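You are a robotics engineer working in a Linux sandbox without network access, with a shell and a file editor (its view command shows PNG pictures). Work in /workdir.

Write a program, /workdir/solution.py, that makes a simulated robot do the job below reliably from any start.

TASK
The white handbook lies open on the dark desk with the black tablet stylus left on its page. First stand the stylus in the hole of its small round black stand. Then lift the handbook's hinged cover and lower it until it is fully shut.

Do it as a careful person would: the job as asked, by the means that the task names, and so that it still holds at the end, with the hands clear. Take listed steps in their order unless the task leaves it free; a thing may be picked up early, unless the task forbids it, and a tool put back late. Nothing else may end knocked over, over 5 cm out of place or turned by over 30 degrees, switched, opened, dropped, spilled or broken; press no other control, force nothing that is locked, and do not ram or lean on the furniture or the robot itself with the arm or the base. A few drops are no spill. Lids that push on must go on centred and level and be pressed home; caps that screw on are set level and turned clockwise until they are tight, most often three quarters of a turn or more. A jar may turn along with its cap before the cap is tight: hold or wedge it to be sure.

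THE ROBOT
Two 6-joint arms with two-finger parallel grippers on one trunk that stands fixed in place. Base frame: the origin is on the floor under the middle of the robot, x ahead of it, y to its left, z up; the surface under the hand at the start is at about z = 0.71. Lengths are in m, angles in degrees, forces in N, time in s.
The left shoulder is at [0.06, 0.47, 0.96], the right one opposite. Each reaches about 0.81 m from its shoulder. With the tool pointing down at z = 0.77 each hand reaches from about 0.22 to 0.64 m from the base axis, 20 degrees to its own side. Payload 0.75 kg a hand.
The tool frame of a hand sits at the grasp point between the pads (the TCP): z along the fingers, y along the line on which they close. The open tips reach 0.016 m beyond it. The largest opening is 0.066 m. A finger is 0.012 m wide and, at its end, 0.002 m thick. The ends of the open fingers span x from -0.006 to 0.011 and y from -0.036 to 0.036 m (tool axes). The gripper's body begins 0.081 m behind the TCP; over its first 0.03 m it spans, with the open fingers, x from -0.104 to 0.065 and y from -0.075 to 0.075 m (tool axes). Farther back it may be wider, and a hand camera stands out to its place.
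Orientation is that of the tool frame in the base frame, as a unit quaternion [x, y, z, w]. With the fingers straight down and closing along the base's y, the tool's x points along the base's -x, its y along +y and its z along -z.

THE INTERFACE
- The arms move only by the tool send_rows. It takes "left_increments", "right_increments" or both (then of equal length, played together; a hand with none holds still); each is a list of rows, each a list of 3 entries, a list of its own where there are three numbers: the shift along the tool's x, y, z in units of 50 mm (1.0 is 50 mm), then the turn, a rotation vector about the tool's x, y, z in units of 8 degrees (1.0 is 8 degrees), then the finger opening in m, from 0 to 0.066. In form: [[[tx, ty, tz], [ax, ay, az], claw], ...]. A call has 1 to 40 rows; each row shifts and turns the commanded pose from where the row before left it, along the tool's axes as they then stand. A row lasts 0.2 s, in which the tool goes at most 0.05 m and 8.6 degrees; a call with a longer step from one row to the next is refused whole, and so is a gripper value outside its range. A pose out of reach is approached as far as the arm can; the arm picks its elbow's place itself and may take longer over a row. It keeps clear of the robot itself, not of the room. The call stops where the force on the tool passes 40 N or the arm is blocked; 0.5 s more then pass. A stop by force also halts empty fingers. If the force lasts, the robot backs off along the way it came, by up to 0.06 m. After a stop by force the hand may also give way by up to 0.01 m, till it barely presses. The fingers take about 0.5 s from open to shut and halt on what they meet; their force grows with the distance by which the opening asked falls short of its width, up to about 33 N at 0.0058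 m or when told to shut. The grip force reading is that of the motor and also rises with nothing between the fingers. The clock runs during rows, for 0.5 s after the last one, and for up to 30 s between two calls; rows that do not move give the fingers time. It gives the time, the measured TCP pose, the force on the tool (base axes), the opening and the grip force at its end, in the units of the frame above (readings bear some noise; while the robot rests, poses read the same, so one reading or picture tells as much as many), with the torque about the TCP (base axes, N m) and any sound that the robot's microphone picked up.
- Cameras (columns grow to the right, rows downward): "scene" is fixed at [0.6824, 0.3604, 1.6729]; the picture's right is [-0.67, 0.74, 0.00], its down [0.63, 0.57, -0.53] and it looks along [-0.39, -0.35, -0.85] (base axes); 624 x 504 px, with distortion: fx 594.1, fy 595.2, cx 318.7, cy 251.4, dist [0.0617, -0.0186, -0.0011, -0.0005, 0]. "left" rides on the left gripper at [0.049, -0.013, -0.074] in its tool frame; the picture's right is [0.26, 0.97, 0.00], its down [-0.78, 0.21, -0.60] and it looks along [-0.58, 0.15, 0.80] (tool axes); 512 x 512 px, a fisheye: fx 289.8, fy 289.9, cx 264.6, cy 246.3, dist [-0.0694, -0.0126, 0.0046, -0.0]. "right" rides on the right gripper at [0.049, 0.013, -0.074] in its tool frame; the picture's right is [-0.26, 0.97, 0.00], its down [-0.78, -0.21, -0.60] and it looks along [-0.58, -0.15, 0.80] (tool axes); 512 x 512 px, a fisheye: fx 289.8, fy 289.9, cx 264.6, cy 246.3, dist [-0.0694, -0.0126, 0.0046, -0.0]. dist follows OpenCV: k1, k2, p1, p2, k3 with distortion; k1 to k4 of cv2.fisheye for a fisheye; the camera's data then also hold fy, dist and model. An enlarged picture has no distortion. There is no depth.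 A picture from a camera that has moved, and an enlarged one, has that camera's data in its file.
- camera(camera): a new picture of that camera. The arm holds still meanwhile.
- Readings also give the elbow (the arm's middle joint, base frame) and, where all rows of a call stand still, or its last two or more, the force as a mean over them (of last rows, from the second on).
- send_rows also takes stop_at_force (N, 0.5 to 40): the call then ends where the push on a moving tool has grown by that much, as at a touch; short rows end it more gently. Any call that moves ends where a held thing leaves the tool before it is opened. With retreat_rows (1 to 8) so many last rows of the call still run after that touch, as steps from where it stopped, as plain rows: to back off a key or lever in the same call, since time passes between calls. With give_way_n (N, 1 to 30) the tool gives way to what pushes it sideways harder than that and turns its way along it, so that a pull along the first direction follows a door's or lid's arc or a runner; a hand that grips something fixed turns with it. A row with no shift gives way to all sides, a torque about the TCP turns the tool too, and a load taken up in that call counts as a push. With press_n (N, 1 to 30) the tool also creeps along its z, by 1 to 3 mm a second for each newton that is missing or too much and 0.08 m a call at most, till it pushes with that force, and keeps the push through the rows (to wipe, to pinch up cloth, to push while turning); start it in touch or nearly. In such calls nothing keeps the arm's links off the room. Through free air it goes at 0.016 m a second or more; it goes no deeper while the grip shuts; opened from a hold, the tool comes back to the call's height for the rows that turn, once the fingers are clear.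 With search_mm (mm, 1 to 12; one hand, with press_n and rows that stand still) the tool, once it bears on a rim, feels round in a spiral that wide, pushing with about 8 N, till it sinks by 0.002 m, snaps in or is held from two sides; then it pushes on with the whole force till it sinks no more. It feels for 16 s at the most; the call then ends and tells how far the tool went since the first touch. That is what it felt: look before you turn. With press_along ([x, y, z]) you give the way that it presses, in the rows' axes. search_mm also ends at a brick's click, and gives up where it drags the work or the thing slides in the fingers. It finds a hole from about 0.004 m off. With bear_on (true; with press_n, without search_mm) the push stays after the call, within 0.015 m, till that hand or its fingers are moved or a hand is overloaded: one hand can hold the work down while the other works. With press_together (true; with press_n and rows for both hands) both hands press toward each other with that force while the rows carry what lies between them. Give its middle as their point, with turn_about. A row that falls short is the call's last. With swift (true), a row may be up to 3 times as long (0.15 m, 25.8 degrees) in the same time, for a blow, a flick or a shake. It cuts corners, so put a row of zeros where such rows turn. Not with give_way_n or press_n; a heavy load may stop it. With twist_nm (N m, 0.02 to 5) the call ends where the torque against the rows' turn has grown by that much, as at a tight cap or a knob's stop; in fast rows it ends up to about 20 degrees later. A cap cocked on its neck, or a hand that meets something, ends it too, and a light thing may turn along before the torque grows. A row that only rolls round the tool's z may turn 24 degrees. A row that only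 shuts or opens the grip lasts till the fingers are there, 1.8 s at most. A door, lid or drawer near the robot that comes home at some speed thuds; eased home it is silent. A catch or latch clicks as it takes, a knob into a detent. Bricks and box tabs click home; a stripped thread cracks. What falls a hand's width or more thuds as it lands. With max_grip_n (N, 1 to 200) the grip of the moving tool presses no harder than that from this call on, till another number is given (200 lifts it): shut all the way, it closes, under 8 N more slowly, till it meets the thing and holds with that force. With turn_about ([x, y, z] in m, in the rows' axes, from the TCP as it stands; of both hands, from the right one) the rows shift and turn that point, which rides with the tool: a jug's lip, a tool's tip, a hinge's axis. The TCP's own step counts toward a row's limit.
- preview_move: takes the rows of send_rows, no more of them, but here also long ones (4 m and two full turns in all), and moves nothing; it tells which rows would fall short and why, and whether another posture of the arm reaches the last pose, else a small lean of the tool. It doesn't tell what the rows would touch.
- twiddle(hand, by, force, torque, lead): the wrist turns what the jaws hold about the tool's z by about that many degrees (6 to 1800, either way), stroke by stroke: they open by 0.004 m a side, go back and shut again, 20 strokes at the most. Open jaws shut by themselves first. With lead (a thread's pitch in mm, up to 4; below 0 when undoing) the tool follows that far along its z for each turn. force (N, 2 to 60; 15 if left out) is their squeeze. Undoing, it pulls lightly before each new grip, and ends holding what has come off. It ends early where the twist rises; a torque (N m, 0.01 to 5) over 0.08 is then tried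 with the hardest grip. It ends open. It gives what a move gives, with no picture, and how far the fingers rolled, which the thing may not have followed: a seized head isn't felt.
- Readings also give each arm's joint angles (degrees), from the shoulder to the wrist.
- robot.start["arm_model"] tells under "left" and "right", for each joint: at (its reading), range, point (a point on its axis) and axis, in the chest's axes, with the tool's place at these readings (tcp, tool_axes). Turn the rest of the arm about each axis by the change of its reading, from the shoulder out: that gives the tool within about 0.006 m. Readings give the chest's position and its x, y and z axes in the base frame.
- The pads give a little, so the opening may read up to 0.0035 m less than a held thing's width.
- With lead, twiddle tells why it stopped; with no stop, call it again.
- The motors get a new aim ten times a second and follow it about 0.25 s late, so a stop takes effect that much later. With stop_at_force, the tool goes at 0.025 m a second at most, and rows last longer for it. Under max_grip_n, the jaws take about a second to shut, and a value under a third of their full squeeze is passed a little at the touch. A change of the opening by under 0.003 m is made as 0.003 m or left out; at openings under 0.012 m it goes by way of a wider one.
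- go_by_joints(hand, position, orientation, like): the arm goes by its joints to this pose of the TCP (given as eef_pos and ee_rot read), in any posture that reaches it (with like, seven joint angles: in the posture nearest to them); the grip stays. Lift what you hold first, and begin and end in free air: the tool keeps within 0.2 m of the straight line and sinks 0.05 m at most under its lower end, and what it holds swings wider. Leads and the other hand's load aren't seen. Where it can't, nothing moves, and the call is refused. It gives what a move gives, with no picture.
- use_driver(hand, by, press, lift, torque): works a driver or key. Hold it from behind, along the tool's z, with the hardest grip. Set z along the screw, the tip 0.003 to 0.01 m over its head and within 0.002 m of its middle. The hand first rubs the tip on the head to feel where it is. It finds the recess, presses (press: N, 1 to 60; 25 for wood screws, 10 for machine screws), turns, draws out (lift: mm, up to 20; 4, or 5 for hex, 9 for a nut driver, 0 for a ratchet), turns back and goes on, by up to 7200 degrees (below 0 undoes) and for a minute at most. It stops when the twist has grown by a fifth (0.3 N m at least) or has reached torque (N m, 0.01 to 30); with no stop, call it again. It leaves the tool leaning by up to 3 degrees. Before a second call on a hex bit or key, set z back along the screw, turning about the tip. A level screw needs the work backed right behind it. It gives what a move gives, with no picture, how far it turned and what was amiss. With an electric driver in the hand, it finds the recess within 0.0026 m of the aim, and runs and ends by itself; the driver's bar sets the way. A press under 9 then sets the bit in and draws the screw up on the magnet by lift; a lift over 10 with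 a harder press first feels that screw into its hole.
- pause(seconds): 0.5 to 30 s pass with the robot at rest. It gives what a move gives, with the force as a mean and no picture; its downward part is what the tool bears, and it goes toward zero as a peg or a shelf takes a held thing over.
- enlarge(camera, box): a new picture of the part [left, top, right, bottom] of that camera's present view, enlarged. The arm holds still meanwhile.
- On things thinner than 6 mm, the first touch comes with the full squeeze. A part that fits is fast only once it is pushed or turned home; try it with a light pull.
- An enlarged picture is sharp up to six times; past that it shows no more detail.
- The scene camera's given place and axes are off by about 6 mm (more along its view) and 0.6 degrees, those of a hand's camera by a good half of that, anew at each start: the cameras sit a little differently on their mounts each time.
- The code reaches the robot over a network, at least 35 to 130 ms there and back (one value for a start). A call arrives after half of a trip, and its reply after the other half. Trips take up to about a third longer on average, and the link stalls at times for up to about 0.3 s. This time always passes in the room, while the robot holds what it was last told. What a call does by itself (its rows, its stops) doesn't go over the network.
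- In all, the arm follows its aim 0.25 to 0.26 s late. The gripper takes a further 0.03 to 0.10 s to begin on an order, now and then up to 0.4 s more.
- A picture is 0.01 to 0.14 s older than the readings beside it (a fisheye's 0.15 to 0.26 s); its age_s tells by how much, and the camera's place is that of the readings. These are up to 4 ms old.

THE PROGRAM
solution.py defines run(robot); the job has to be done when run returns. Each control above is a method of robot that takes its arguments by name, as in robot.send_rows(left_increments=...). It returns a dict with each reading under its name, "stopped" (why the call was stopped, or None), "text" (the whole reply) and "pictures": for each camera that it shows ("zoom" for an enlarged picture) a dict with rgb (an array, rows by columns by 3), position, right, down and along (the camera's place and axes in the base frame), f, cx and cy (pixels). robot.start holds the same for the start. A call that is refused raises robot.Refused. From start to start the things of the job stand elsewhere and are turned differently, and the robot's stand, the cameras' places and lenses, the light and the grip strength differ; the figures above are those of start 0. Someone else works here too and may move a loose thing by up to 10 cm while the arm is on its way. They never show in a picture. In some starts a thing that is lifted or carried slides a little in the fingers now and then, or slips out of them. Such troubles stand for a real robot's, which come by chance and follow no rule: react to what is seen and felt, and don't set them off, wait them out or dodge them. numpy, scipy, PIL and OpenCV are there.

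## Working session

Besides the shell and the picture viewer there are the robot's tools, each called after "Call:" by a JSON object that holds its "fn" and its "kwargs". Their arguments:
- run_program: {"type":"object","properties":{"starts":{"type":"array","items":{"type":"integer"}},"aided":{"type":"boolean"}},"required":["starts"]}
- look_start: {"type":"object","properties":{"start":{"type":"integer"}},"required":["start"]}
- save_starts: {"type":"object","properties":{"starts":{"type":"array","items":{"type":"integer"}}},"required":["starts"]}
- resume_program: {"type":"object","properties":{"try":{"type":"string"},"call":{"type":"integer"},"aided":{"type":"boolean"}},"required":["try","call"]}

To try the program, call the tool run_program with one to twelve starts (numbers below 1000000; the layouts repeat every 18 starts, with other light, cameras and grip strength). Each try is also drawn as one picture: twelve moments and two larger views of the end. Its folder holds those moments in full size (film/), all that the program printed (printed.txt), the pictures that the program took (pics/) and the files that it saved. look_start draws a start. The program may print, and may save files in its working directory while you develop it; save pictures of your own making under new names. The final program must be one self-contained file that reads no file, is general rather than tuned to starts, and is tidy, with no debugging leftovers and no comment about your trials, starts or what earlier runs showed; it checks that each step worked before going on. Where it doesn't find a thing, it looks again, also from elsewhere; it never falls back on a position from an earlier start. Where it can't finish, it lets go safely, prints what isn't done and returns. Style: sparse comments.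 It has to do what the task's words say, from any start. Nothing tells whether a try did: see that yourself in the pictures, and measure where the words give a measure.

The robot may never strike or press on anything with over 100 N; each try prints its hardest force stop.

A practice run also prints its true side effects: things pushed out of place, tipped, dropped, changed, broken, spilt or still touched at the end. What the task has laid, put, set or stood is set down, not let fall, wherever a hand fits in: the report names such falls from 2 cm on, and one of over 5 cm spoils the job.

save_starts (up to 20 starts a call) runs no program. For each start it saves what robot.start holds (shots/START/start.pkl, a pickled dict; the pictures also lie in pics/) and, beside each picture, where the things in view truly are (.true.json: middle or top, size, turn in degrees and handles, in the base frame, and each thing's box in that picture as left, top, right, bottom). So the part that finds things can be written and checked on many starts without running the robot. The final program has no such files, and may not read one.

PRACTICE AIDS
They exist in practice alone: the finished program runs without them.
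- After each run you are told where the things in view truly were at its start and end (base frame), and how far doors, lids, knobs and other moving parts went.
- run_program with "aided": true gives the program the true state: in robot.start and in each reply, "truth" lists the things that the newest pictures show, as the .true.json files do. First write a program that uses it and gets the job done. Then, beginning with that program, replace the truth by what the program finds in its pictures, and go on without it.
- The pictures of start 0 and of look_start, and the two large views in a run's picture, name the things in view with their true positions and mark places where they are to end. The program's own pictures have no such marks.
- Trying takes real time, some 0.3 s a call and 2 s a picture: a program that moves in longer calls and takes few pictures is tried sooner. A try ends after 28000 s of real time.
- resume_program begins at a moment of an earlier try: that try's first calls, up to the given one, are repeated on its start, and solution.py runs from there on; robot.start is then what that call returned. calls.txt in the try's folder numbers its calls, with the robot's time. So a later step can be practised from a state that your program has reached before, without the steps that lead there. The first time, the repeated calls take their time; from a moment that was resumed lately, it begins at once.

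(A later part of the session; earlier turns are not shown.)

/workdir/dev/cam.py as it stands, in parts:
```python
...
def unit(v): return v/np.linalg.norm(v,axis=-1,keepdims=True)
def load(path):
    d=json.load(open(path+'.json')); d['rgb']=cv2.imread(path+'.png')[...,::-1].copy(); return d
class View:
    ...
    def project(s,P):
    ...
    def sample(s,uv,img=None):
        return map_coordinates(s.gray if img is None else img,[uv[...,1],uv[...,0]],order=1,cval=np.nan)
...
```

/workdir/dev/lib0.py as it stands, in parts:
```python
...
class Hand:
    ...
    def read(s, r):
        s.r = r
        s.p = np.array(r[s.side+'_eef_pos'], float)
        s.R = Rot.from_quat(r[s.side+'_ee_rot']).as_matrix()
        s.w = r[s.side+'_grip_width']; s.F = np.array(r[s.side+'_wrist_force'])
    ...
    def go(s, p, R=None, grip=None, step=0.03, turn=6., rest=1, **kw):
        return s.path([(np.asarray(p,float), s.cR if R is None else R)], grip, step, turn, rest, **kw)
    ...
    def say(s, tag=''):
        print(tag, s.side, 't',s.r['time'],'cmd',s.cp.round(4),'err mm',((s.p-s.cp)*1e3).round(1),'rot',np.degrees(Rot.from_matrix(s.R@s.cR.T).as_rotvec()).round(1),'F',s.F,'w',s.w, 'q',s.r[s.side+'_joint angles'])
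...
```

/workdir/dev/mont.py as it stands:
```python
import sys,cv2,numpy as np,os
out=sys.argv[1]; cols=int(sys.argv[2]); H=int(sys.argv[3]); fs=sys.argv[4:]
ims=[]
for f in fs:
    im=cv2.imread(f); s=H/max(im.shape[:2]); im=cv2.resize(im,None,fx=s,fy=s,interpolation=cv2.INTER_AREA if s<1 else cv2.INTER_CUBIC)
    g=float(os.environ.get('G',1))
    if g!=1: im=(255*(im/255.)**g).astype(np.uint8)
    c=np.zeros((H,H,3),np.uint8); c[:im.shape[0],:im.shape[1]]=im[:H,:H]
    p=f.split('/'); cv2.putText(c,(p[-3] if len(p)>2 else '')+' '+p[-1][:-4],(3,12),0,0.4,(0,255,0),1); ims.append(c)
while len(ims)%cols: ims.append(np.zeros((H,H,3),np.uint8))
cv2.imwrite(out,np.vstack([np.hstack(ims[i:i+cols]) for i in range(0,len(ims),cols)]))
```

```bash
cd /workdir/dev; cat > kin.py <<'E'
import numpy as np
from scipy.spatial.transform import Rotation as Rot
X,Y,Z=np.eye(3)
DOWN = np.array([[-1.,0,0],[0,1,0],[0,0,-1]])
def rot(axis, deg):
    a = np.asarray(axis, float)
    return Rot.from_rotvec(a/np.linalg.norm(a)*np.radians(deg)).as_matrix()
def ik(side,p,R):
    S=np.array([0.06,0.47 if side=='left' else -0.47,0.96]); L1,L2,L3=0.3059,0.3,0.2
    W=p-L3*R[:,2]; d=W-S; D=np.linalg.norm(d)
    if D>L1+L2: return None
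    h=np.array([d[0],d[1],0]); r=np.linalg.norm(h); h/=r; n=np.cross(Z,h)
    a=np.arctan2(r,d[2])-np.arccos((L1**2+D**2-L2**2)/(2*L1*D))
    E=S+L1*(np.sin(a)*h+np.cos(a)*Z); f=(W-E)/L2
    b=np.arctan2(f@h,f@Z)
    m=np.cross(f,R[:,2]); pitch=np.arctan2(np.linalg.norm(m),f@R[:,2]); m/=np.linalg.norm(m)+1e-12
    r1=np.arctan2(np.cross(n,m)@f,n@m); r2=np.arctan2(np.cross(m,R[:,1])@R[:,2],m@R[:,1])
    q=np.degrees([np.arctan2(h[1],h[0]),a,b-a,r1,pitch,r2])+[0,-11.2,11.2,0,0,0]
    if side=='left': q*=[-1,1,1,-1,1,-1]
    return q,E,W,D
if __name__=='__main__':
    np.set_printoptions(suppress=True,linewidth=200,precision=1)
    print(ik('right',np.array([0.2834,-0.037,0.7884]),rot(Y,-30)@DOWN)[0],[74.2, 36.9, 0.0, 95.8, -42.1, 46.2, 104.2])
    print(ik('left',np.array([0.393,0.304,0.763]),rot(X,-50)@DOWN)[0],[1.9, 35.7, 0.0, 123.2, 76.0, 53.1, -64.1])
    for st in [(0.491,-0.262),(0.241,-0.258),(0.243,-0.171),(0.489,-0.175),(0.416,-0.138),(0.458,-0.342),(0.371,-0.263)]:
        print(st)
        for hd in range(-180,180,30):
            R=rot(Z,hd+180)@rot(Y,90-33)@DOWN
            p=np.array([*st,0.83]); k=ik('right',p,R)
            if k is None: continue
            q=k[0]; ok=q[1]<70 and q[2]<175 and abs(q[3])<170 and q[4]<122 and abs(q[5])<170
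            if ok: print('   ',hd,q,k[2].round(2)*100,round(k[3],2))
E
python3 kin.py
cd ..; cat > dev/e3.py <<'E'
def run(robot):
    st=robot.start
    sc=st['pictures']['scene']
    h=Hand(robot,'right'); L=Hand(robot,'left')
    L.go([0.3,0.35,1.05])
    def zoom(P,half):
        d=P-sc['position']; u=sc['f']*(d@sc['right'])/(d@sc['along'])+sc['cx']; v=sc['f']*(d@sc['down'])/(d@sc['along'])+sc['cy']
        return robot.enlarge(camera='scene',box=[int(u-half*1.24),int(v-half),int(u+half*1.24),int(v+half)])
    p=np.array([0.45,-0.08,0.92]); x=p-sc['position']; x/=np.linalg.norm(x); y=Y-x*(x@Y); y/=np.linalg.norm(y)
    R=np.array([x,y,np.cross(x,y)]).T
    log=[]
    for roll,g in ((0,0.066),(0,0.0),(-90,0.0),(-90,0.066)):
        h.go(p,R@rot(Z,roll),grip=g,rest=4); h.say(str(roll)); r=zoom(h.p-0.08*h.R[:,2],85); log.append((r['pictures']['zoom'],h.p,h.R))
    h.go([0.35,-0.02,0.84],DOWN)
    for g in (0.066,0.04,0.02,0.0):
        h.go([0.35,-0.02,0.80],DOWN,grip=g,rest=4); h.say(str(g)); r=robot.camera(camera='right'); log.append((r['pictures']['right'],h.p,h.R))
        r=robot.enlarge(camera='right',box=[140,110,400,370]); log.append((r['pictures']['zoom'],h.p,h.R))
    pickle.dump(log,open('log.pkl','wb'))
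E
cat dev/lib0.py dev/e3.py > solution.py
```

```text
[ 74.1  37.1  95.2 -41.3  46.8 102.8] [74.2, 36.9, 0.0, 95.8, -42.1, 46.2, 104.2]
[  2.2  35.4 122.9  74.6  52.6 -62.2] [1.9, 35.7, 0.0, 123.2, 76.0, 53.1, -64.1]
(0.491, -0.262)
    -90 [ 41.1  61.9  49.6 -41.7 108.2 -47.6] [49. -9. 94.] 0.57
    -60 [ 45.5  46.5  81.4 -54.9  80.9 -50.3] [ 41. -12.  94.] 0.5
    -30 [ 45.6  34.8 106.3 -77.5  56.3 -47. ] [ 35. -18.  94.] 0.41
    0 [  38.3   26.9  123.8 -120.6   37.2  -30.1] [ 32. -26.  94.] 0.34
    30 [ 23.5  24.6 129.2 169.4  31.    5.6] [ 35. -35.  94.] 0.31
    60 [ 10.2  28.7 119.8 105.5  41.6  36.9] [ 41. -41.  94.] 0.35
    90 [ 5.3 37.8 99.9 69.7 62.9 48.9] [ 49. -43.  94.] 0.43
    120 [ 6.9 50.4 73.3 50.5 88.3 50. ] [ 57. -41.  94.] 0.52
    150 [ 12.2  67.8  37.6  39.2 117.1  46.6] [ 64. -35.  94.] 0.59
(0.241, -0.258)
    -180 [ 31.3  34.8 106.4  25.8  91.4  19. ] [ 41. -26.  94.] 0.41
    -150 [42.2 38.8 97.8 10.4 99.7  8.5] [ 39. -17.  94.] 0.44
    -120 [ 53.4  39.3  96.6  -5.6 100.8  -4.6] [ 32. -11.  94.] 0.45
    -90 [ 64.5  36.3 103.1 -21.2  94.5 -16.3] [24. -9. 94.] 0.42
    -60 [ 74.8  30.5 115.7 -36.9  82.8 -23.4] [ 16. -11.  94.] 0.37
    -30 [ 83.1  23.4 132.1 -55.7  69.  -24.1] [ 10. -17.  94.] 0.3
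    0 [ 86.4  16.6 150.  -84.8  57.2 -16.1] [  7. -26.  94.] 0.21
    30 [  74.4   13.1  165.5 -134.9   56.    -1.2] [ 10. -34.  94.] 0.13
    60 [  34.5   13.1 -191.6  154.9   58.4   -0.8] [ 16. -40.  94.] 0.12
    90 [ 13.7  15.  155.2  97.2  55.2  11.7] [ 24. -43.  94.] 0.19
    120 [ 14.1  21.2 137.4  63.   64.9  22.8] [ 32. -40.  94.] 0.27
    150 [ 21.4  28.4 120.4  42.   78.7  24.4] [ 39. -34.  94.] 0.35
(0.243, -0.171)
    -180 [40.4 41.5 92.  33.1 95.  28.2] [ 41. -17.  94.] 0.46
    -150 [ 49.4  48.   78.4  17.1 108.3  16.4] [39. -9. 94.] 0.5
    -120 [ 59.   50.3  73.5  -0.9 113.2  -0.9] [33. -3. 94.] 0.52
    -90 [ 68.6  47.5  79.4 -18.7 107.3 -17.8] [24. -0. 94.] 0.5
    -60 [ 77.4  40.7  93.7 -34.6  93.5 -29. ] [16. -3. 94.] 0.46
    -30 [ 84.4  32.1 112.2 -51.9  76.1 -33.2] [10. -9. 94.] 0.39
    0 [ 87.1  23.5 131.8 -77.3  59.2 -29.1] [  8. -17.  94.] 0.3
    30 [  80.1   17.   148.7 -121.1   48.7  -14.6] [ 10. -25.  94.] 0.22
    90 [ 35.7  17.4 147.4 115.8  49.2  16.3] [ 24. -34.  94.] 0.23
    120 [ 29.9  24.3 129.9  74.2  60.7  29.9] [ 33. -32.  94.] 0.31
    150 [ 33.2  33.  110.3  50.   77.8  33.1] [ 39. -25.  94.] 0.39
(0.489, -0.175)
    -60 [ 51.9  58.7  56.2 -51.2  93.1 -57.5] [41. -3. 94.] 0.56
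    -30 [ 53.2  43.2  88.3 -67.7  64.2 -55.6] [34. -9. 94.] 0.47
    0 [  48.5   33.1  109.9 -100.6   39.7  -44.8] [ 32. -17.  94.] 0.39
    30 [  36.7   28.8  119.6 -167.1   25.8   -8. ] [ 34. -26.  94.] 0.35
    60 [ 23.5  31.2 114.3 116.2  33.8  37.3] [ 41. -32.  94.] 0.38
    90 [16.5 39.7 95.9 75.3 56.2 53.9] [ 49. -34.  94.] 0.45
    120 [16.3 53.3 67.3 55.  83.9 57.2] [ 57. -32.  94.] 0.53
(0.416, -0.138)
    -60 [ 60.3  56.4  60.9 -46.9  97.3 -50.7] [33.  1. 94.] 0.55
    -30 [ 63.1  42.2  90.5 -62.7  70.4 -51.2] [27. -5. 94.] 0.47
    0 [ 60.4  31.8 113.  -91.8  46.9 -43.5] [ 25. -14.  94.] 0.38
    30 [  49.7   25.9  126.1 -147.4   31.6  -17.5] [ 27. -22.  94.] 0.33
    60 [ 34.5  26.4 125.  138.2  32.8  22.3] [ 33. -28.  94.] 0.33
    90 [ 24.8  32.9 110.4  86.7  49.7  45.3] [ 42. -31.  94.] 0.39
    120 [23.  43.9 86.9 60.1 73.8 51.4] [ 50. -28.  94.] 0.48
    150 [ 26.3  58.7  56.2  45.3 101.1  50.3] [ 56. -22.  94.] 0.56
(0.458, -0.342)
    -120 [ 29.6  57.4  58.8 -27.7 114.1 -29.9] [ 54. -20.  94.] 0.55
    -90 [ 36.6  46.6  81.2 -42.4  93.5 -39.4] [ 46. -17.  94.] 0.5
    -60 [ 41.   35.8 104.3 -60.1  71.7 -41.6] [ 37. -20.  94.] 0.42
    -30 [ 40.   26.4 125.1 -89.4  52.  -34.7] [ 31. -26.  94.] 0.33
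    0 [  29.1   20.4  139.5 -140.9   40.2  -15. ] [ 29. -34.  94.] 0.26
    30 [  9.9  19.8 140.9 152.9  39.3  10.3] [ 31. -43.  94.] 0.26
    60 [ -3.1  24.9 128.5  97.2  49.   32. ] [ 37. -49.  94.] 0.32
    90 [ -5.7  33.8 108.4  64.4  67.7  41.2] [ 46. -51.  94.] 0.4
    120 [-2.1 44.5 85.6 45.3 89.4 40.4] [ 54. -49.  94.] 0.48
    150 [  4.6  55.5  62.8  30.6 110.4  32.3] [ 60. -43.  94.] 0.55
(0.371, -0.263)
    -180 [ 23.4  50.9  72.2  20.8 110.3  20.7] [ 54. -26.  94.] 0.52
    -150 [ 32.5  54.7  64.5   2.4 117.8   2.5] [ 52. -18.  94.] 0.54
    -120 [ 41.7  52.3  69.3 -16.6 113.1 -16.9] [ 45. -12.  94.] 0.53
    -90 [ 50.3  45.2  84.1 -32.8  98.9 -30. ] [ 37. -10.  94.] 0.49
    -60 [ 57.2  36.1 103.5 -49.2  80.4 -35.8] [ 29. -12.  94.] 0.42
    -30 [ 60.3  26.9 124.  -72.2  61.8 -33.6] [ 23. -18.  94.] 0.34
    0 [  55.3   19.4  141.9 -112.    48.   -20.7] [ 20. -26.  94.] 0.25
    60 [ 15.2  18.2 145.3 125.1  46.3  16.1] [ 29. -41.  94.] 0.24
    90 [  7.2  24.8 128.7  79.9  57.7  31.5] [ 37. -43.  94.] 0.31
    120 [  8.9  33.8 108.5  53.8  75.7  36. ] [ 45. -41.  94.] 0.4
    150 [15.1 43.1 88.5 36.6 94.6 32.1] [ 52. -35.  94.] 0.47
```

Call:
{"fn": "run_program", "kwargs": {"starts": [2], "aided": true}}

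```text
start 2: the program ran to its end; ended at 26 s after 22 calls; force stops 0; side effects: none; picture: runs/005_start2/film.png
truly, at the start (base frame, m): stylus middle [0.344, -0.037, 0.73], turned -90.0 degrees; pen stand middle [0.49, -0.245, 0.723], turned -159.0 degrees; handbook cover middle [0.39, 0.219, 0.744], turned to 170.0 degrees (shut 0.0, open 170.0); handbook middle [0.39, 0.0, 0.717], turned -90.0 degrees; felt cleaning block middle [0.56, 0.2, 0.726], turned -78.0 degrees; test button middle [0.582, 0.335, 0.746], slid to -0.0 (shut 0.0, open 0.002)
truly, at the end (base frame, m): stylus middle [0.344, -0.037, 0.73], turned -90.0 degrees; pen stand middle [0.49, -0.245, 0.723], turned -159.0 degrees; handbook cover middle [0.39, 0.219, 0.744], turned to 170.0 degrees (shut 0.0, open 170.0); handbook middle [0.39, 0.0, 0.717], turned -90.0 degrees; low c piano key middle [0.576, -0.122, 0.734], turned to -0.0 degrees (shut 0.0, open 4.0); low d piano key middle [0.575, -0.145, 0.734], turned to -0.0 degrees (shut 0.0, open 4.0); low c sharp piano key middle [0.598, -0.131, 0.739], turned to -0.0 degrees (shut 0.0, open 4.0); low e piano key middle [0.583, -0.167, 0.734], turned to -0.0 degrees (shut 0.0, open 4.0); low d sharp piano key middle [0.601, -0.152, 0.739], turned to -0.0 degrees (shut 0.0, open 4.0); low f piano key middle [0.585, -0.185, 0.734], turned to -0.0 degrees (shut 0.0, open 4.0); ctrl key middle [0.643, -0.027, 0.718], slid to -0.0 (shut 0.0, open 0.002); felt cleaning block middle [0.56, 0.2, 0.726], turned -78.0 degrees; fn key middle [0.647, -0.051, 0.718], slid to -0.0 (shut 0.0, open 0.002); low g piano key middle [0.584, -0.208, 0.734], turned to -0.0 degrees (shut 0.0, open 4.0); alt key middle [0.65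, -0.075, 0.718], slid to -0.0 (shut 0.0, open 0.002); low f sharp piano key middle [0.607, -0.194, 0.739], turned to -0.0 degrees (shut 0.0, open 4.0)
truly, parts that move: handbook cover turns from 0 (shut) to 170 (open) degrees: 170 at the start, 170 to 170 on the way, 170 at the end; test button slides from 0 (shut) to 2 (open) mm: -0 at the start, -0 to -0 on the way, -0 at the end; low c piano key turns from 0 (shut) to 4 (open) degrees: -0 at the start, -0 to -0 on the way, -0 at the end; low d piano key turns from 0 (shut) to 4 (open) degrees: -0 at the start, -0 to -0 on the way, -0 at the end; low c sharp piano key turns from 0 (shut) to 4 (open) degrees: -0 at the start, -0 to -0 on the way, -0 at the end; low e piano key turns from 0 (shut) to 4 (open) degrees: -0 at the start, -0 to -0 on the way, -0 at the end; low d sharp piano key turns from 0 (shut) to 4 (open) degrees: -0 at the start, -0 to -0 on the way, -0 at the end; low f piano key turns from 0 (shut) to 4 (open) degrees: -0 at the start, -0 to -0 on the way, -0 at the end
0 right t 5.7 cmd [ 0.45 -0.08  0.92] err mm [-2.1  2.1  3.4] rot [0.6 0.2 0.1] F [-3.6 -5.8  3.6] w 0.066 q [60.3, 28.6, 0.0, 93.4, -70.0, 49.4, 110.0]
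0 right t 7.8 cmd [ 0.45 -0.08  0.92] err mm [-2.   2.3  2.6] rot [ 0.4  0.2 -0. ] F [-4.5 -8.2  3.2] w 0.0 q [60.3, 28.7, 0.0, 93.4, -70.0, 49.5, 110.0]
-90 right t 12.2 cmd [ 0.45 -0.08  0.92] err mm [-0.2  0.8  2. ] rot [0.3 0.  0.1] F [-0.3 -0.9  2. ] w 0.0 q [60.0, 28.7, 0.0, 93.4, -70.2, 49.3, 19.9]
-90 right t 14.2 cmd [ 0.45 -0.08  0.92] err mm [0.  0.6 2.1] rot [ 0.2 -0.   0.2] F [-0.4 -2.9  1.9] w 0.066 q [60.0, 28.8, 0.0, 93.4, -70.4, 49.4, 19.8]
0.066 right t 20.2 cmd [ 0.35 -0.02  0.8 ] err mm [1.6 3.5 5.9] rot [ 0.7 -0.3  0.1] F [1.6 3.7 4.3] w 0.066 q [57.2, 46.9, 0.0, 65.7, 0.1, 66.6, 57.0]
0.04 right t 22.1 cmd [ 0.35 -0.02  0.8 ] err mm [1.3 3.  4.6] rot [ 0.5 -0.2  0.1] F [-0.9 -2.   3.4] w 0.0399 q [57.2, 47.1, 0.0, 65.8, 0.2, 66.6, 57.0]
0.02 right t 24.0 cmd [ 0.35 -0.02  0.8 ] err mm [1.2 2.8 4.3] rot [ 0.5 -0.2  0.1] F [-5.7 -7.4  1.9] w 0.0201 q [57.2, 47.1, 0.0, 65.8, 0.2, 66.6, 57.0]
0.0 right t 25.9 cmd [ 0.35 -0.02  0.8 ] err mm [1.  2.9 3.6] rot [ 0.5 -0.1  0.1] F [-5.  -7.4  3.3] w 0.0 q [57.2, 47.1, 0.0, 65.8, 0.2, 66.7, 57.0]
```

```bash
cd /workdir/dev; cat > t5.py <<'E'
from cam import *
log=pickle.load(open('/workdir/runs/005_start2/log.pkl','rb'))
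ims=[]
for k,(pic,p,R) in enumerate(log[:4]):
    v=View(pic); ax=1 if k<2 else 0
    a=np.arange(-0.12,0.12,0.0004); z=np.arange(-0.20,0.04,0.0004)
    A,Zz=np.meshgrid(a,z); P=p+A[...,None]*R[:,ax]+Zz[...,None]*R[:,2]
    uv=v.project(P).astype(np.float32); im=cv2.remap(pic['rgb'][...,::-1].copy(),uv[...,0],uv[...,1],cv2.INTER_LINEAR); im=(255*(im/255.)**0.6).astype(np.uint8)
    ov=im.copy()
    for t in range(0,600,50):
        cv2.line(ov,(t,0),(t,600),(0,255,0),1); cv2.line(ov,(0,t),(600,t),(0,255,0),1)
    im=cv2.addWeighted(im,0.75,ov,0.25,0)
    for t in range(0,600,50): cv2.putText(im,str(int(t*0.4-120)),(t,595),0,0.35,(0,255,255),1); cv2.putText(im,str(int(t*0.4-200)),(0,t),0,0.35,(0,255,255),1)
    ims.append(im)
cv2.imwrite('m.png',np.vstack([np.hstack(ims[:2]),np.hstack(ims[2:])]))
E
python3 t5.py; cd ..; P=runs/005_start2/pics;  G=0.7 python3 dev/mont.py dev/m2.png 4 480 $(ls $P/*.png | tail -8)
```

```text
(no output)
```

View /workdir/dev/m.png

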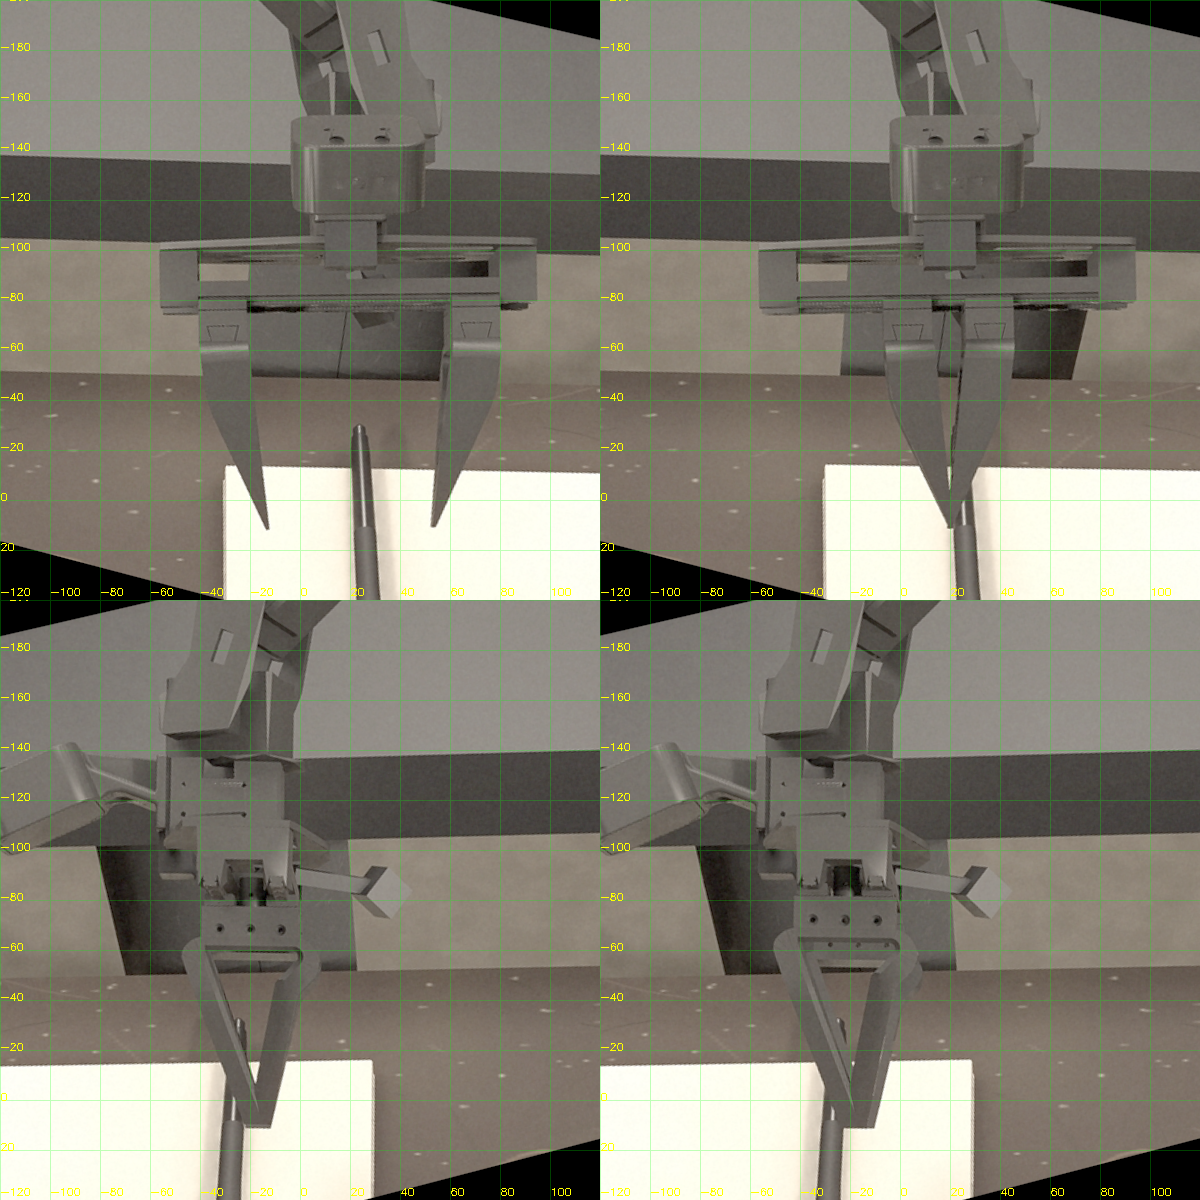

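View /workdir/dev/m2.png

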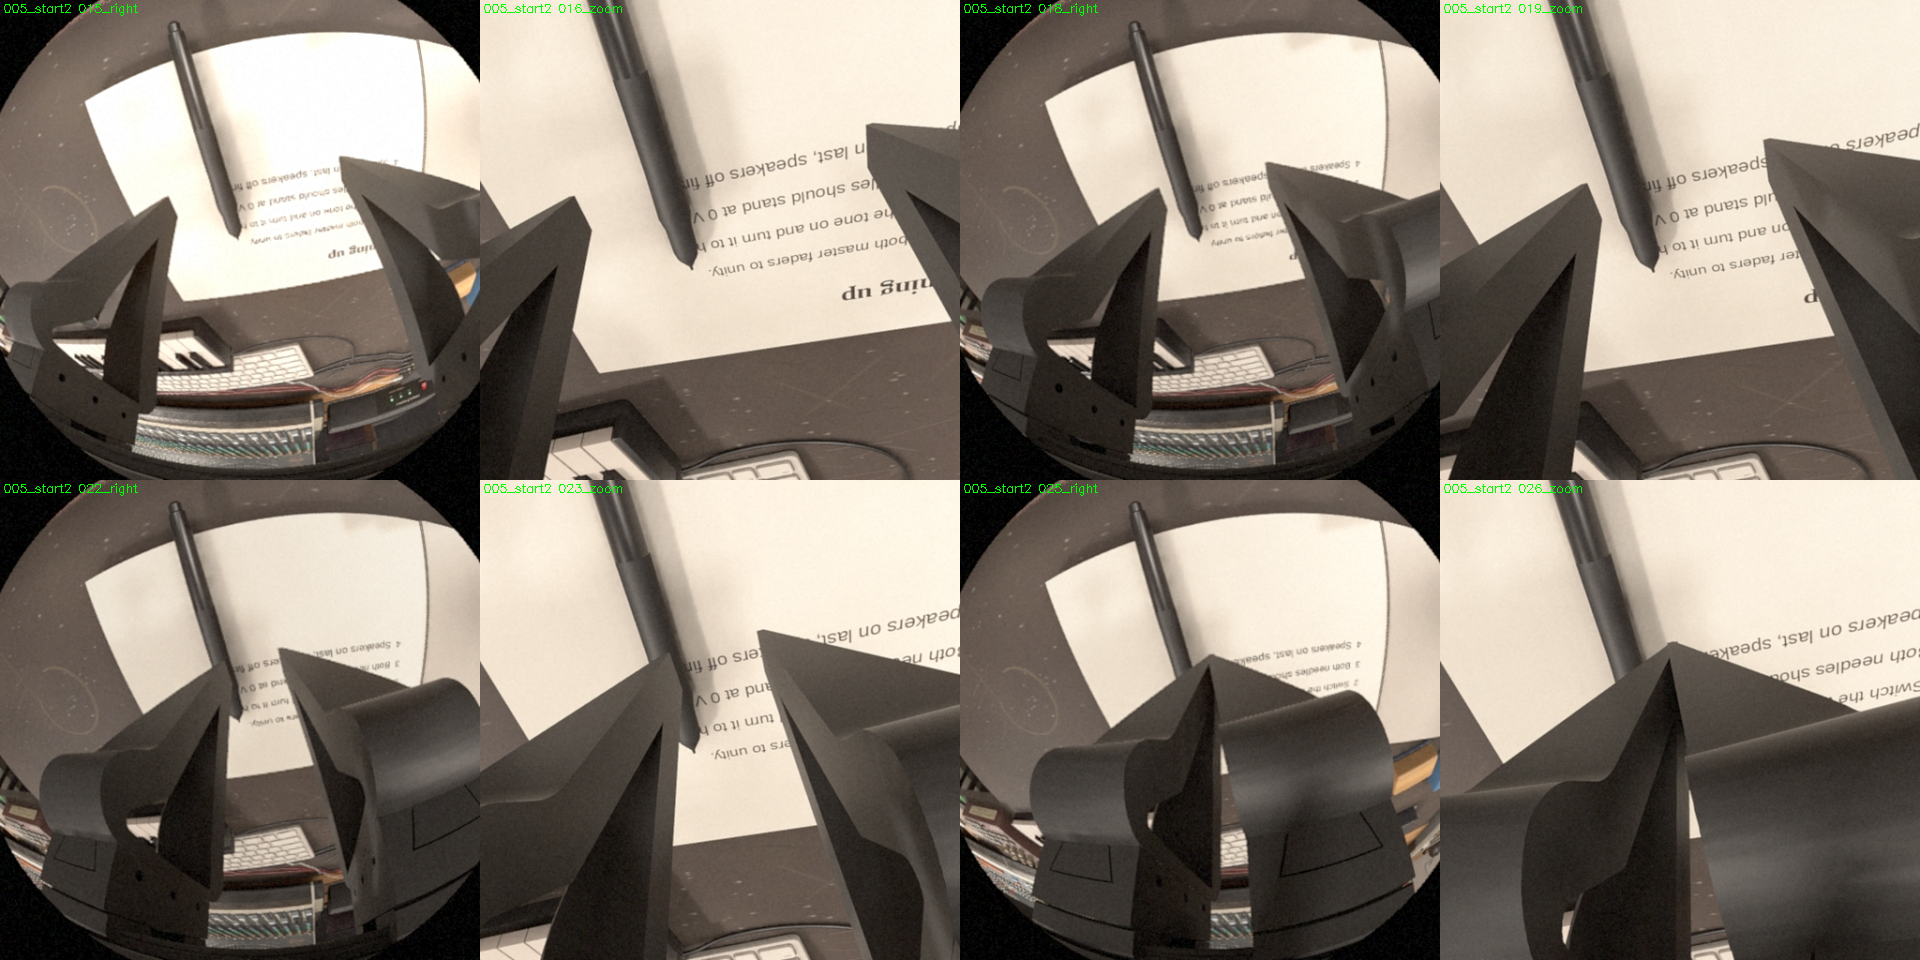

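```bash
cd /workdir; cat > dev/e4.py <<'E'
def run(robot):
    h=Hand(robot,'right'); log=[]
    def rec(tag): log.append((tag,h.r['time'],h.cp.copy(),h.cR.copy(),h.p.copy(),h.R.copy(),h.r['right_joint angles'],h.F))
    R=rot(Z,90+180)@rot(Y,57)@DOWN; p=np.array([0.42,-0.24,0.95])
    h.go([0.4,-0.2,1.0],rot(Z,-90)@DOWN); h.go(p,R); rec('a')
    p=p-[0,0,0.05]; h.go(p,R); rec('down')
    for ax in (X,Y,Z):
        for sg,n in ((1,5),(-1,8),(1,3)):
            for i in range(n):
                h.go(h.cp+sg*0.003*ax,rest=0); rec(str(sg*ax))
    for i in range(4):
        h.read(robot.pause(seconds=3)); rec('pause')
    pickle.dump(log,open('log.pkl','wb'))
E
cat dev/lib0.py dev/e4.py > solution.py
```

```text
(no output)
```

Call:
{"fn": "run_program", "kwargs": {"starts": [12], "aided": true}}

```text
start 12: the program ran to its end; ended at 60 s after 55 calls; force stops 0; side effects: none; picture: runs/006_start12/film.png
truly, at the start (base frame, m): stylus middle [0.344, -0.038, 0.73], turned -90.0 degrees; pen stand middle [0.458, -0.342, 0.723], turned -170.0 degrees; handbook cover middle [0.39, 0.219, 0.744], turned to 170.0 degrees (shut 0.0, open 170.0); handbook middle [0.39, 0.0, 0.717], turned -90.0 degrees
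truly, at the end (base frame, m): stylus middle [0.344, -0.038, 0.73], turned -90.0 degrees; pen stand middle [0.458, -0.342, 0.723], turned -170.0 degrees; handbook cover middle [0.39, 0.219, 0.744], turned to 170.0 degrees (shut 0.0, open 170.0); low g piano key middle [0.584, -0.208, 0.734], turned to -0.0 degrees (shut 0.0, open 4.0); low a piano key middle [0.587, -0.23, 0.734], turned to -0.0 degrees (shut 0.0, open 4.0); low f piano key middle [0.585, -0.185, 0.734], turned to -0.0 degrees (shut 0.0, open 4.0); low e piano key middle [0.583, -0.167, 0.734], turned to -0.0 degrees (shut 0.0, open 4.0); low b piano key middle [0.595, -0.252, 0.734], turned to -0.0 degrees (shut 0.0, open 4.0); low d piano key middle [0.575, -0.145, 0.734], turned to -0.0 degrees (shut 0.0, open 4.0); high c piano key middle [0.598, -0.27, 0.734], turned to -0.0 degrees (shut 0.0, open 4.0); high d piano key middle [0.596, -0.293, 0.734], turned to -0.0 degrees (shut 0.0, open 4.0); low f sharp piano key middle [0.607, -0.194, 0.739], turned to -0.0 degrees (shut 0.0, open 4.0); low g sharp piano key middle [0.61, -0.215, 0.739], turned to -0.0 degrees (shut 0.0, open 4.0); low c piano key middle [0.576, -0.122, 0.734], turned to -0.0 degrees (shut 0.0, open 4.0); low a sharp piano key middle [0.613, -0.237, 0.739], turned to -0.0 degrees (shut 0.0, open 4.0); low d sharp piano key middle [0.601, -0.152, 0.739], turned to -0.0 degrees (shut 0.0, open 4.0)
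truly, parts that move: handbook cover turns from 0 (shut) to 170 (open) degrees: 170 at the start, 170 to 170 on the way, 170 at the end; low d piano key turns from 0 (shut) to 4 (open) degrees: -0 at the start, -0 to -0 on the way, -0 at the end; low g piano key turns from 0 (shut) to 4 (open) degrees: -0 at the start, -0 to -0 on the way, -0 at the end; low e piano key turns from 0 (shut) to 4 (open) degrees: -0 at the start, -0 to -0 on the way, -0 at the end; low f piano key turns from 0 (shut) to 4 (open) degrees: -0 at the start, -0 to -0 on the way, -0 at the end; low a piano key turns from 0 (shut) to 4 (open) degrees: -0 at the start, -0 to -0 on the way, -0 at the end; low c piano key turns from 0 (shut) to 4 (open) degrees: -0 at the start, -0 to -0 on the way, -0 at the end; low d sharp piano key turns from 0 (shut) to 4 (open) degrees: -0 at the start, -0 to -0 on the way, -0 at the end
```

```bash
cd /workdir/dev; cat > t6.py <<'E'
from kin import *; import pickle,glob
np.set_printoptions(suppress=True,linewidth=200,precision=2,formatter={'float':lambda x:f'{x:6.2f}'})
log=pickle.load(open(sorted(glob.glob('../runs/*/log.pkl'))[-1],'rb'))
q0=None
for tag,t,cp,cR,p,R,q,F in log:
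    c=ik('right',cp,cR)[0]; m=ik('right',p,R)[0]
    if tag=='down' or q0 is None: q0=m; p0=p
    print(f'{tag[:13]:13s}',(p-p0)*1e3,'q',m-q0,'lag',c-m)
E
python3 t6.py
```

```text
a             [  0.00   0.00   0.00] q [  0.00   0.00   0.00   0.00   0.00   0.00] lag [ -0.18   0.56   0.67  -0.10  -0.25  -0.15]
down          [  0.00   0.00   0.00] q [  0.00   0.00   0.00   0.00   0.00   0.00] lag [ -0.15   0.60   0.52   0.13  -0.74  -0.25]
[1. 0. 0.]    [  0.10  -0.40  -3.00] q [ -0.05   0.41   0.04   0.10  -0.11  -0.05] lag [ -0.18   0.59  -0.21  -0.18  -0.48   0.11]
[1. 0. 0.]    [  3.60  -0.60  -3.40] q [ -0.15   0.83  -0.58   0.09  -0.15   0.13] lag [ -0.15   0.57  -0.30  -0.37  -0.29   0.23]
[1. 0. 0.]    [  7.10  -0.10  -3.90] q [ -0.17   1.39  -1.41  -0.06  -0.05   0.42] lag [ -0.21   0.42  -0.18  -0.42  -0.23   0.25]
[1. 0. 0.]    [ 10.20  -0.50  -3.70] q [ -0.28   1.75  -2.17  -0.46   0.12   1.00] lag [ -0.18   0.47  -0.12  -0.23  -0.25  -0.02]
[1. 0. 0.]    [ 12.90  -0.40  -3.50] q [ -0.36   2.11  -2.78  -0.50   0.29   1.07] lag [ -0.17   0.51  -0.23  -0.39  -0.27   0.22]
[-1. -0. -0.] [ 13.00  -0.40  -3.50] q [ -0.37   2.13  -2.81  -0.51   0.30   1.08] lag [ -0.09   0.09   0.51  -0.18  -0.43  -0.10]
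[-1. -0. -0.] [ 11.00  -0.60  -4.90] q [ -0.38   2.16  -2.44  -0.40   0.39   0.80] lag [  0.00  -0.35   0.85  -0.09  -0.68  -0.13]
[-1. -0. -0.] [  6.60  -1.30  -8.00] q [ -0.39   2.11  -1.57  -0.28   0.36   0.61] lag [  0.08  -0.70   0.69  -0.00  -0.79  -0.25]
[-1. -0. -0.] [  3.80  -1.00 -10.40] q [ -0.26   2.11  -0.97  -0.06   0.14   0.34] lag [  0.03  -1.10   0.80  -0.02  -0.73  -0.28]
[-1. -0. -0.] [  0.10  -1.10 -13.50] q [ -0.18   2.16  -0.29   0.05   0.04  -0.01] lag [  0.03  -1.55   0.81   0.07  -0.77  -0.24]
[-1. -0. -0.] [ -2.80  -1.50 -14.90] q [ -0.14   1.94   0.44   0.28  -0.20  -0.34] lag [  0.07  -1.73   0.78   0.05  -0.69  -0.21]
[-1. -0. -0.] [ -5.80  -1.60 -14.10] q [ -0.06   1.40   1.14   0.41  -0.35  -0.42] lag [  0.08  -1.59   0.77   0.13  -0.68  -0.42]
[-1. -0. -0.] [ -8.60  -1.90 -14.40] q [ -0.05   1.10   1.79   0.61  -0.42  -0.87] lag [  0.15  -1.70   0.82   0.14  -0.76  -0.27]
[1. 0. 0.]    [ -9.00  -1.80 -14.40] q [ -0.02   1.05   1.88   0.64  -0.45  -0.91] lag [  0.03  -1.25   0.04  -0.10  -0.58   0.06]
[1. 0. 0.]    [ -6.40  -1.40 -12.40] q [ -0.04   1.08   1.33   0.51  -0.33  -0.68] lag [ -0.03  -0.87  -0.10  -0.18  -0.55   0.13]
[1. 0. 0.]    [ -2.90  -0.90 -10.20] q [ -0.01   1.04   0.77   0.52  -0.50  -0.41] lag [ -0.13  -0.44  -0.25  -0.39  -0.24   0.16]
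[0. 1. 0.]    [ -3.00   0.60  -9.40] q [  0.21   0.98   0.65   0.51  -0.53  -0.28] lag [  0.10  -0.31  -0.25  -0.14  -0.49   0.20]
[0. 1. 0.]    [ -2.70   3.20  -8.40] q [  0.60   0.98   0.38   0.54  -0.64   0.00] lag [  0.18  -0.24  -0.10   0.08  -0.68   0.10]
[0. 1. 0.]    [ -3.10   6.60  -8.10] q [  1.08   1.06   0.31   0.96  -0.82  -0.03] lag [  0.16  -0.23  -0.17  -0.11  -0.79   0.31]
[0. 1. 0.]    [ -3.40   9.20  -7.70] q [  1.48   1.03   0.25   1.16  -1.06   0.17] lag [  0.21  -0.12  -0.25  -0.07  -0.83   0.29]
[0. 1. 0.]    [ -3.10  12.20  -7.20] q [  1.98   0.96   0.18   1.46  -1.56   0.29] lag [  0.18   0.03  -0.33  -0.14  -0.62   0.36]
[-0. -1. -0.] [ -2.70  12.20  -7.00] q [  1.96   0.98   0.08   1.41  -1.53   0.37] lag [ -0.27  -0.08  -0.08  -0.32  -0.36   0.10]
[-0. -1. -0.] [ -1.10   9.20  -7.00] q [  1.48   1.05  -0.06   1.13  -1.30   0.52] lag [ -0.24  -0.22   0.20  -0.27  -0.31  -0.24]
[-0. -1. -0.] [ -0.30   5.90  -6.90] q [  0.95   1.05  -0.10   0.80  -0.94   0.43] lag [ -0.17  -0.30   0.37  -0.18  -0.38  -0.32]
[-0. -1. -0.] [  0.40   2.80  -7.00] q [  0.47   1.01  -0.01   0.64  -0.74   0.12] lag [ -0.15  -0.34   0.41  -0.27  -0.28  -0.19]
[-0. -1. -0.] [  1.00   0.30  -6.90] q [  0.06   1.05  -0.07   0.39  -0.41  -0.03] lag [ -0.20  -0.45   0.60  -0.26  -0.33  -0.22]
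[-0. -1. -0.] [  1.50  -2.40  -6.90] q [ -0.34   0.96   0.06   0.27  -0.32  -0.22] lag [ -0.27  -0.42   0.58  -0.39  -0.13  -0.20]
[-0. -1. -0.] [  1.60  -5.80  -7.30] q [ -0.89   1.01   0.10  -0.04   0.12  -0.30] lag [ -0.19  -0.54   0.65  -0.33  -0.27  -0.29]
[-0. -1. -0.] [  1.80  -8.20  -7.50] q [ -1.25   0.95   0.27  -0.11   0.21  -0.63] lag [ -0.29  -0.54   0.59  -0.52  -0.07  -0.13]
[0. 1. 0.]    [  1.00  -7.10  -7.40] q [ -1.08   0.96   0.23  -0.18   0.28  -0.54] lag [  0.01  -0.49   0.52  -0.19  -0.44  -0.05]
[0. 1. 0.]    [ -0.20  -4.80  -7.30] q [ -0.76   1.03   0.17  -0.11   0.39  -0.50] lag [  0.15  -0.49   0.47  -0.01  -0.84   0.08]
[0. 1. 0.]    [ -1.10  -1.50  -7.50] q [ -0.18   0.92   0.29   0.16  -0.15  -0.37] lag [  0.03  -0.32   0.23  -0.03  -0.59   0.12]
[0. 0. 1.]    [ -1.00  -1.50  -7.40] q [ -0.20   0.98   0.20   0.10  -0.02   0.19] lag [  0.05  -0.79   0.23  -0.24  -0.55   0.12]
[0. 0. 1.]    [ -1.40  -1.30  -7.50] q [ -0.14   0.90   0.33   0.16  -0.14   0.58] lag [ -0.00  -1.13  -0.00  -0.58  -0.26   0.29]
[0. 0. 1.]    [ -1.80  -1.60  -7.90] q [ -0.13   0.96   0.14  -0.34  -0.00   1.20] lag [ -0.01  -1.59   0.07  -0.34  -0.23   0.22]
[0. 0. 1.]    [ -2.10  -1.70  -5.70] q [ -0.17   0.67   0.10  -0.51   0.23   1.57] lag [  0.02  -1.70  -0.00  -0.43  -0.29   0.41]
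[0. 0. 1.]    [ -2.70  -1.70  -3.20] q [ -0.14   0.22   0.19  -0.68   0.28   2.22] lag [ -0.01  -1.65  -0.21  -0.53  -0.16   0.31]
[-0. -0. -1.] [ -2.60  -1.70  -3.00] q [ -0.14   0.24   0.06  -0.85   0.38   2.18] lag [ -0.01  -1.27   0.04  -0.10  -0.44  -0.20]
[-0. -0. -1.] [ -2.30  -1.50  -2.80] q [ -0.13   0.22   0.12  -0.62   0.29   1.48] lag [ -0.01  -0.85   0.09  -0.06  -0.53  -0.06]
[-0. -0. -1.] [ -1.90  -1.20  -2.20] q [ -0.14   0.18   0.17  -0.34   0.26   0.98] lag [ -0.01  -0.41   0.16  -0.07  -0.67  -0.11]
[-0. -0. -1.] [ -0.50  -0.90  -1.90] q [ -0.12   0.23   0.06  -0.11   0.10   0.59] lag [ -0.02  -0.04   0.37  -0.03  -0.67  -0.28]
[-0. -0. -1.] [ -0.20  -0.90  -1.80] q [ -0.10   0.09   0.27   0.18  -0.22   0.03] lag [ -0.05   0.51   0.26  -0.05  -0.51  -0.27]
[-0. -0. -1.] [  0.80  -0.80  -3.30] q [ -0.16   0.49   0.13   0.46  -0.17  -0.65] lag [  0.01   0.53   0.49  -0.06  -0.73  -0.15]
[-0. -0. -1.] [  1.00  -0.30  -6.20] q [ -0.07   0.86   0.27   0.88  -0.50  -1.31] lag [ -0.07   0.58   0.43  -0.21  -0.56  -0.04]
[-0. -0. -1.] [  1.50  -0.30  -8.90] q [ -0.07   1.31   0.17   0.95  -0.59  -1.59] lag [ -0.07   0.56   0.61  -0.00  -0.62  -0.32]
[0. 0. 1.]    [  1.40  -0.30  -9.20] q [ -0.08   1.37   0.15   0.92  -0.55  -1.39] lag [ -0.07   0.07   0.55  -0.25  -0.50   0.04]
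[0. 0. 1.]    [  0.80  -0.70  -9.60] q [ -0.11   1.34   0.26   0.84  -0.56  -1.03] lag [ -0.04  -0.32   0.36  -0.44  -0.34   0.23]
[0. 0. 1.]    [  0.30  -1.00 -10.00] q [ -0.08   1.30   0.22   0.47  -0.58  -0.41] lag [ -0.07  -0.70   0.30  -0.34  -0.15   0.16]
pause         [ -0.30  -1.00 -10.10] q [ -0.08   1.27   0.34   0.52  -0.55  -0.57] lag [ -0.07  -0.67   0.19  -0.39  -0.18   0.33]
pause         [ -0.50  -1.00 -10.00] q [ -0.07   1.23   0.38   0.52  -0.56  -0.58] lag [ -0.07  -0.63   0.14  -0.40  -0.18   0.33]
pause         [ -0.70  -1.00  -9.90] q [ -0.07   1.19   0.43   0.53  -0.56  -0.58] lag [ -0.08  -0.59   0.10  -0.40  -0.17   0.33]
pause         [ -0.80  -1.00  -9.50] q [ -0.11   1.21   0.37   0.50  -0.37  -0.59] lag [ -0.04  -0.61   0.16  -0.38  -0.36   0.34]
```

```bash
cd /workdir/dev; cat > t7.py <<'E'
from cam import *
from scipy.sparse import lil_matrix
from scipy.optimize._numdiff import approx_derivative
np.set_printoptions(suppress=True,linewidth=200,precision=4)
D=[]
for s in range(18):
    st=pickle.load(open(f'/workdir/shots/{s}/start.pkl','rb'))
    for c in ('left','right'):
        v=View(st['pictures'][c]); p=np.array(st[c+'_eef_pos']); R=Rot.from_quat(st[c+'_ee_rot']).as_matrix()
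        v.p=R.T@(v.p-p); v.R=R.T@v.R; v.p0=v.p.copy(); v.R0=v.R.copy(); v.gray=gaussian_filter(v.gray,0.7); D.append(v)
print(np.mean([v.p0 for v in D[1::2]],0),np.mean([v.R0 for v in D[1::2]],0).T)
g=np.array([0.0155,0.046,-0.014, 0.008,0.0355,0.016,  0.008,0.034,0.016, -0.003,0.0335,0.016, -0.003,0.0335,0.016, -0.013,0.0355,-0.014])
def pts(g):
    G=g.reshape(3,2,3); out=[]
    for sg in (1,-1):
        for (a,b),n in zip(G,(12,4,12)):
            t=np.linspace(0.12,0.88,n)[:,None] if n>4 else np.linspace(0.3,0.7,n)[:,None]
            out.append(np.c_[(a+t*(b-a))*[1,sg,1],np.tile((b-a)*[1,sg,1],(n,1)),np.full(n,sg)])
    return np.vstack(out)
def put(v,x): v.p=v.p0+x[:3]; v.R=Rot.from_rotvec(x[3:]).as_matrix()@v.R0
def meas(v,g,reach):
    A=pts(g); uv=v.project(A[:,:3]); t=unit(v.project(A[:,:3]+1e-3*A[:,3:6])-uv); N=np.c_[t[:,1],-t[:,0]]*-A[:,6:]
    s=np.arange(-reach-1,reach+1.01,0.25); G=v.sample(uv[:,None]+s[None,:,None]*N[:,None])
    d=G[:,8:]-G[:,:-8]; d=d*(G[:,:-8]<np.minimum(G[:,8:],200)); sc=d/(G[:,:-8]+G[:,8:]+20)
    k=sc.argmax(1); 
    kk=np.array([max(0,a-5)+np.argmax(d[i,max(0,a-5):a+6]) for i,a in enumerate(k)])
    return uv+s[4:-4][kk][:,None]*N,N,sc.max(1)>0.1
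xs=np.zeros((36,6))
for i,v in enumerate(D):
    best=None
    for dx in np.arange(-8,8.1,2):
      for dy in np.arange(-8,8.1,2):
        for dz in np.arange(-8,8.1,4):
            x=np.r_[dx,dy,dz,0,0,0]*1e-3; put(v,x); A=pts(g); uv=v.project(A[:,:3]); t=unit(v.project(A[:,:3]+1e-3*A[:,3:6])-uv); N=np.c_[t[:,1],-t[:,0]]*-A[:,6:]
            sc=np.clip(np.log(v.sample(uv+4*N)+10)-np.log(v.sample(uv-4*N)+10),-0.5,0.5).mean()
            if best is None or sc>best[0]: best=(sc,x)
    xs[i]=best[1]; put(v,xs[i])
g0=g.copy()
for reach in (8,6,4,3,2):
    M=[meas(v,g,reach) for v in D]
    def res(z):
        A=pts(z[:18]); o=[]
        for i,v in enumerate(D):
            x=z[18+6*i:24+6*i]; put(v,x); U,N,ok=M[i]; e=((v.project(A[:,:3])-U)*N).sum(1)*ok; c=reach/5
            o.append(np.r_[np.sign(e)*c*np.sqrt(np.log1p((e/c)**2))/0.4,x[:3]/0.003,np.degrees(x[3:])/0.25])
        return np.r_[np.concatenate(o),(z[:18]-g0)/np.tile([0.004,0.004,0.0005],6)]
    z=np.r_[g,xs.ravel()]; n=len(res(z)); S=lil_matrix((n,len(z))); S[:,:18]=1
    for i in range(36): S[62*i:62*i+62,18+6*i:24+6*i]=1
    z=least_squares(res,z,jac_sparsity=S,x_scale=0.002,max_nfev=12).x; g=z[:18]; xs=z[18:].reshape(-1,6); res(z)
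    print(reach,(res(z)**2).sum())
print(g.reshape(6,3)); print(xs[0::2].mean(0)*1e3,xs[1::2].mean(0)*1e3,xs.std(0)*1e3)
ims=[]
for v in D[:12]:
    im=cv2.resize(v.rgb[130:330,90:440,::-1],None,fx=1.8,fy=1.8,interpolation=cv2.INTER_CUBIC)
    for u in v.project(pts(g)[:,:3]): cv2.circle(im,tuple(np.round((u-[90,130]+0.5)*1.8-0.5).astype(int)),1,(0,255,0),-1)
    ims.append(im)
cv2.imwrite('m.png',np.vstack([np.hstack(ims[i:i+3]) for i in range(0,9,3)]))
E
time python3 t7.py
```

```text
[ 0.0486  0.0128 -0.0738] [[-0.2557  0.9668  0.0003]
 [-0.7757 -0.205  -0.5969]
 [-0.577  -0.1528  0.8023]]
8 9030.978901469196
6 4861.388207616465
4 2470.479399265474
3 1686.8642431333435
2 914.7307284276335
[[ 0.0157  0.0458 -0.014 ]
 [ 0.0096  0.0331  0.016 ]
 [ 0.0065  0.0329  0.0161]
 [-0.0017  0.0329  0.0157]
 [-0.0002  0.0326  0.016 ]
 [-0.0108  0.0355 -0.014 ]]
[-0.1247  0.6275  0.1032 -0.044   0.0589 -0.7352] [-0.0719  0.0145  0.2482  0.0981 -0.0488 -0.8373] [2.8373 2.4364 3.7963 2.7792 1.7329 5.2215]
real	0m8.212s
user	0m7.983s
sys	0m0.239s
```

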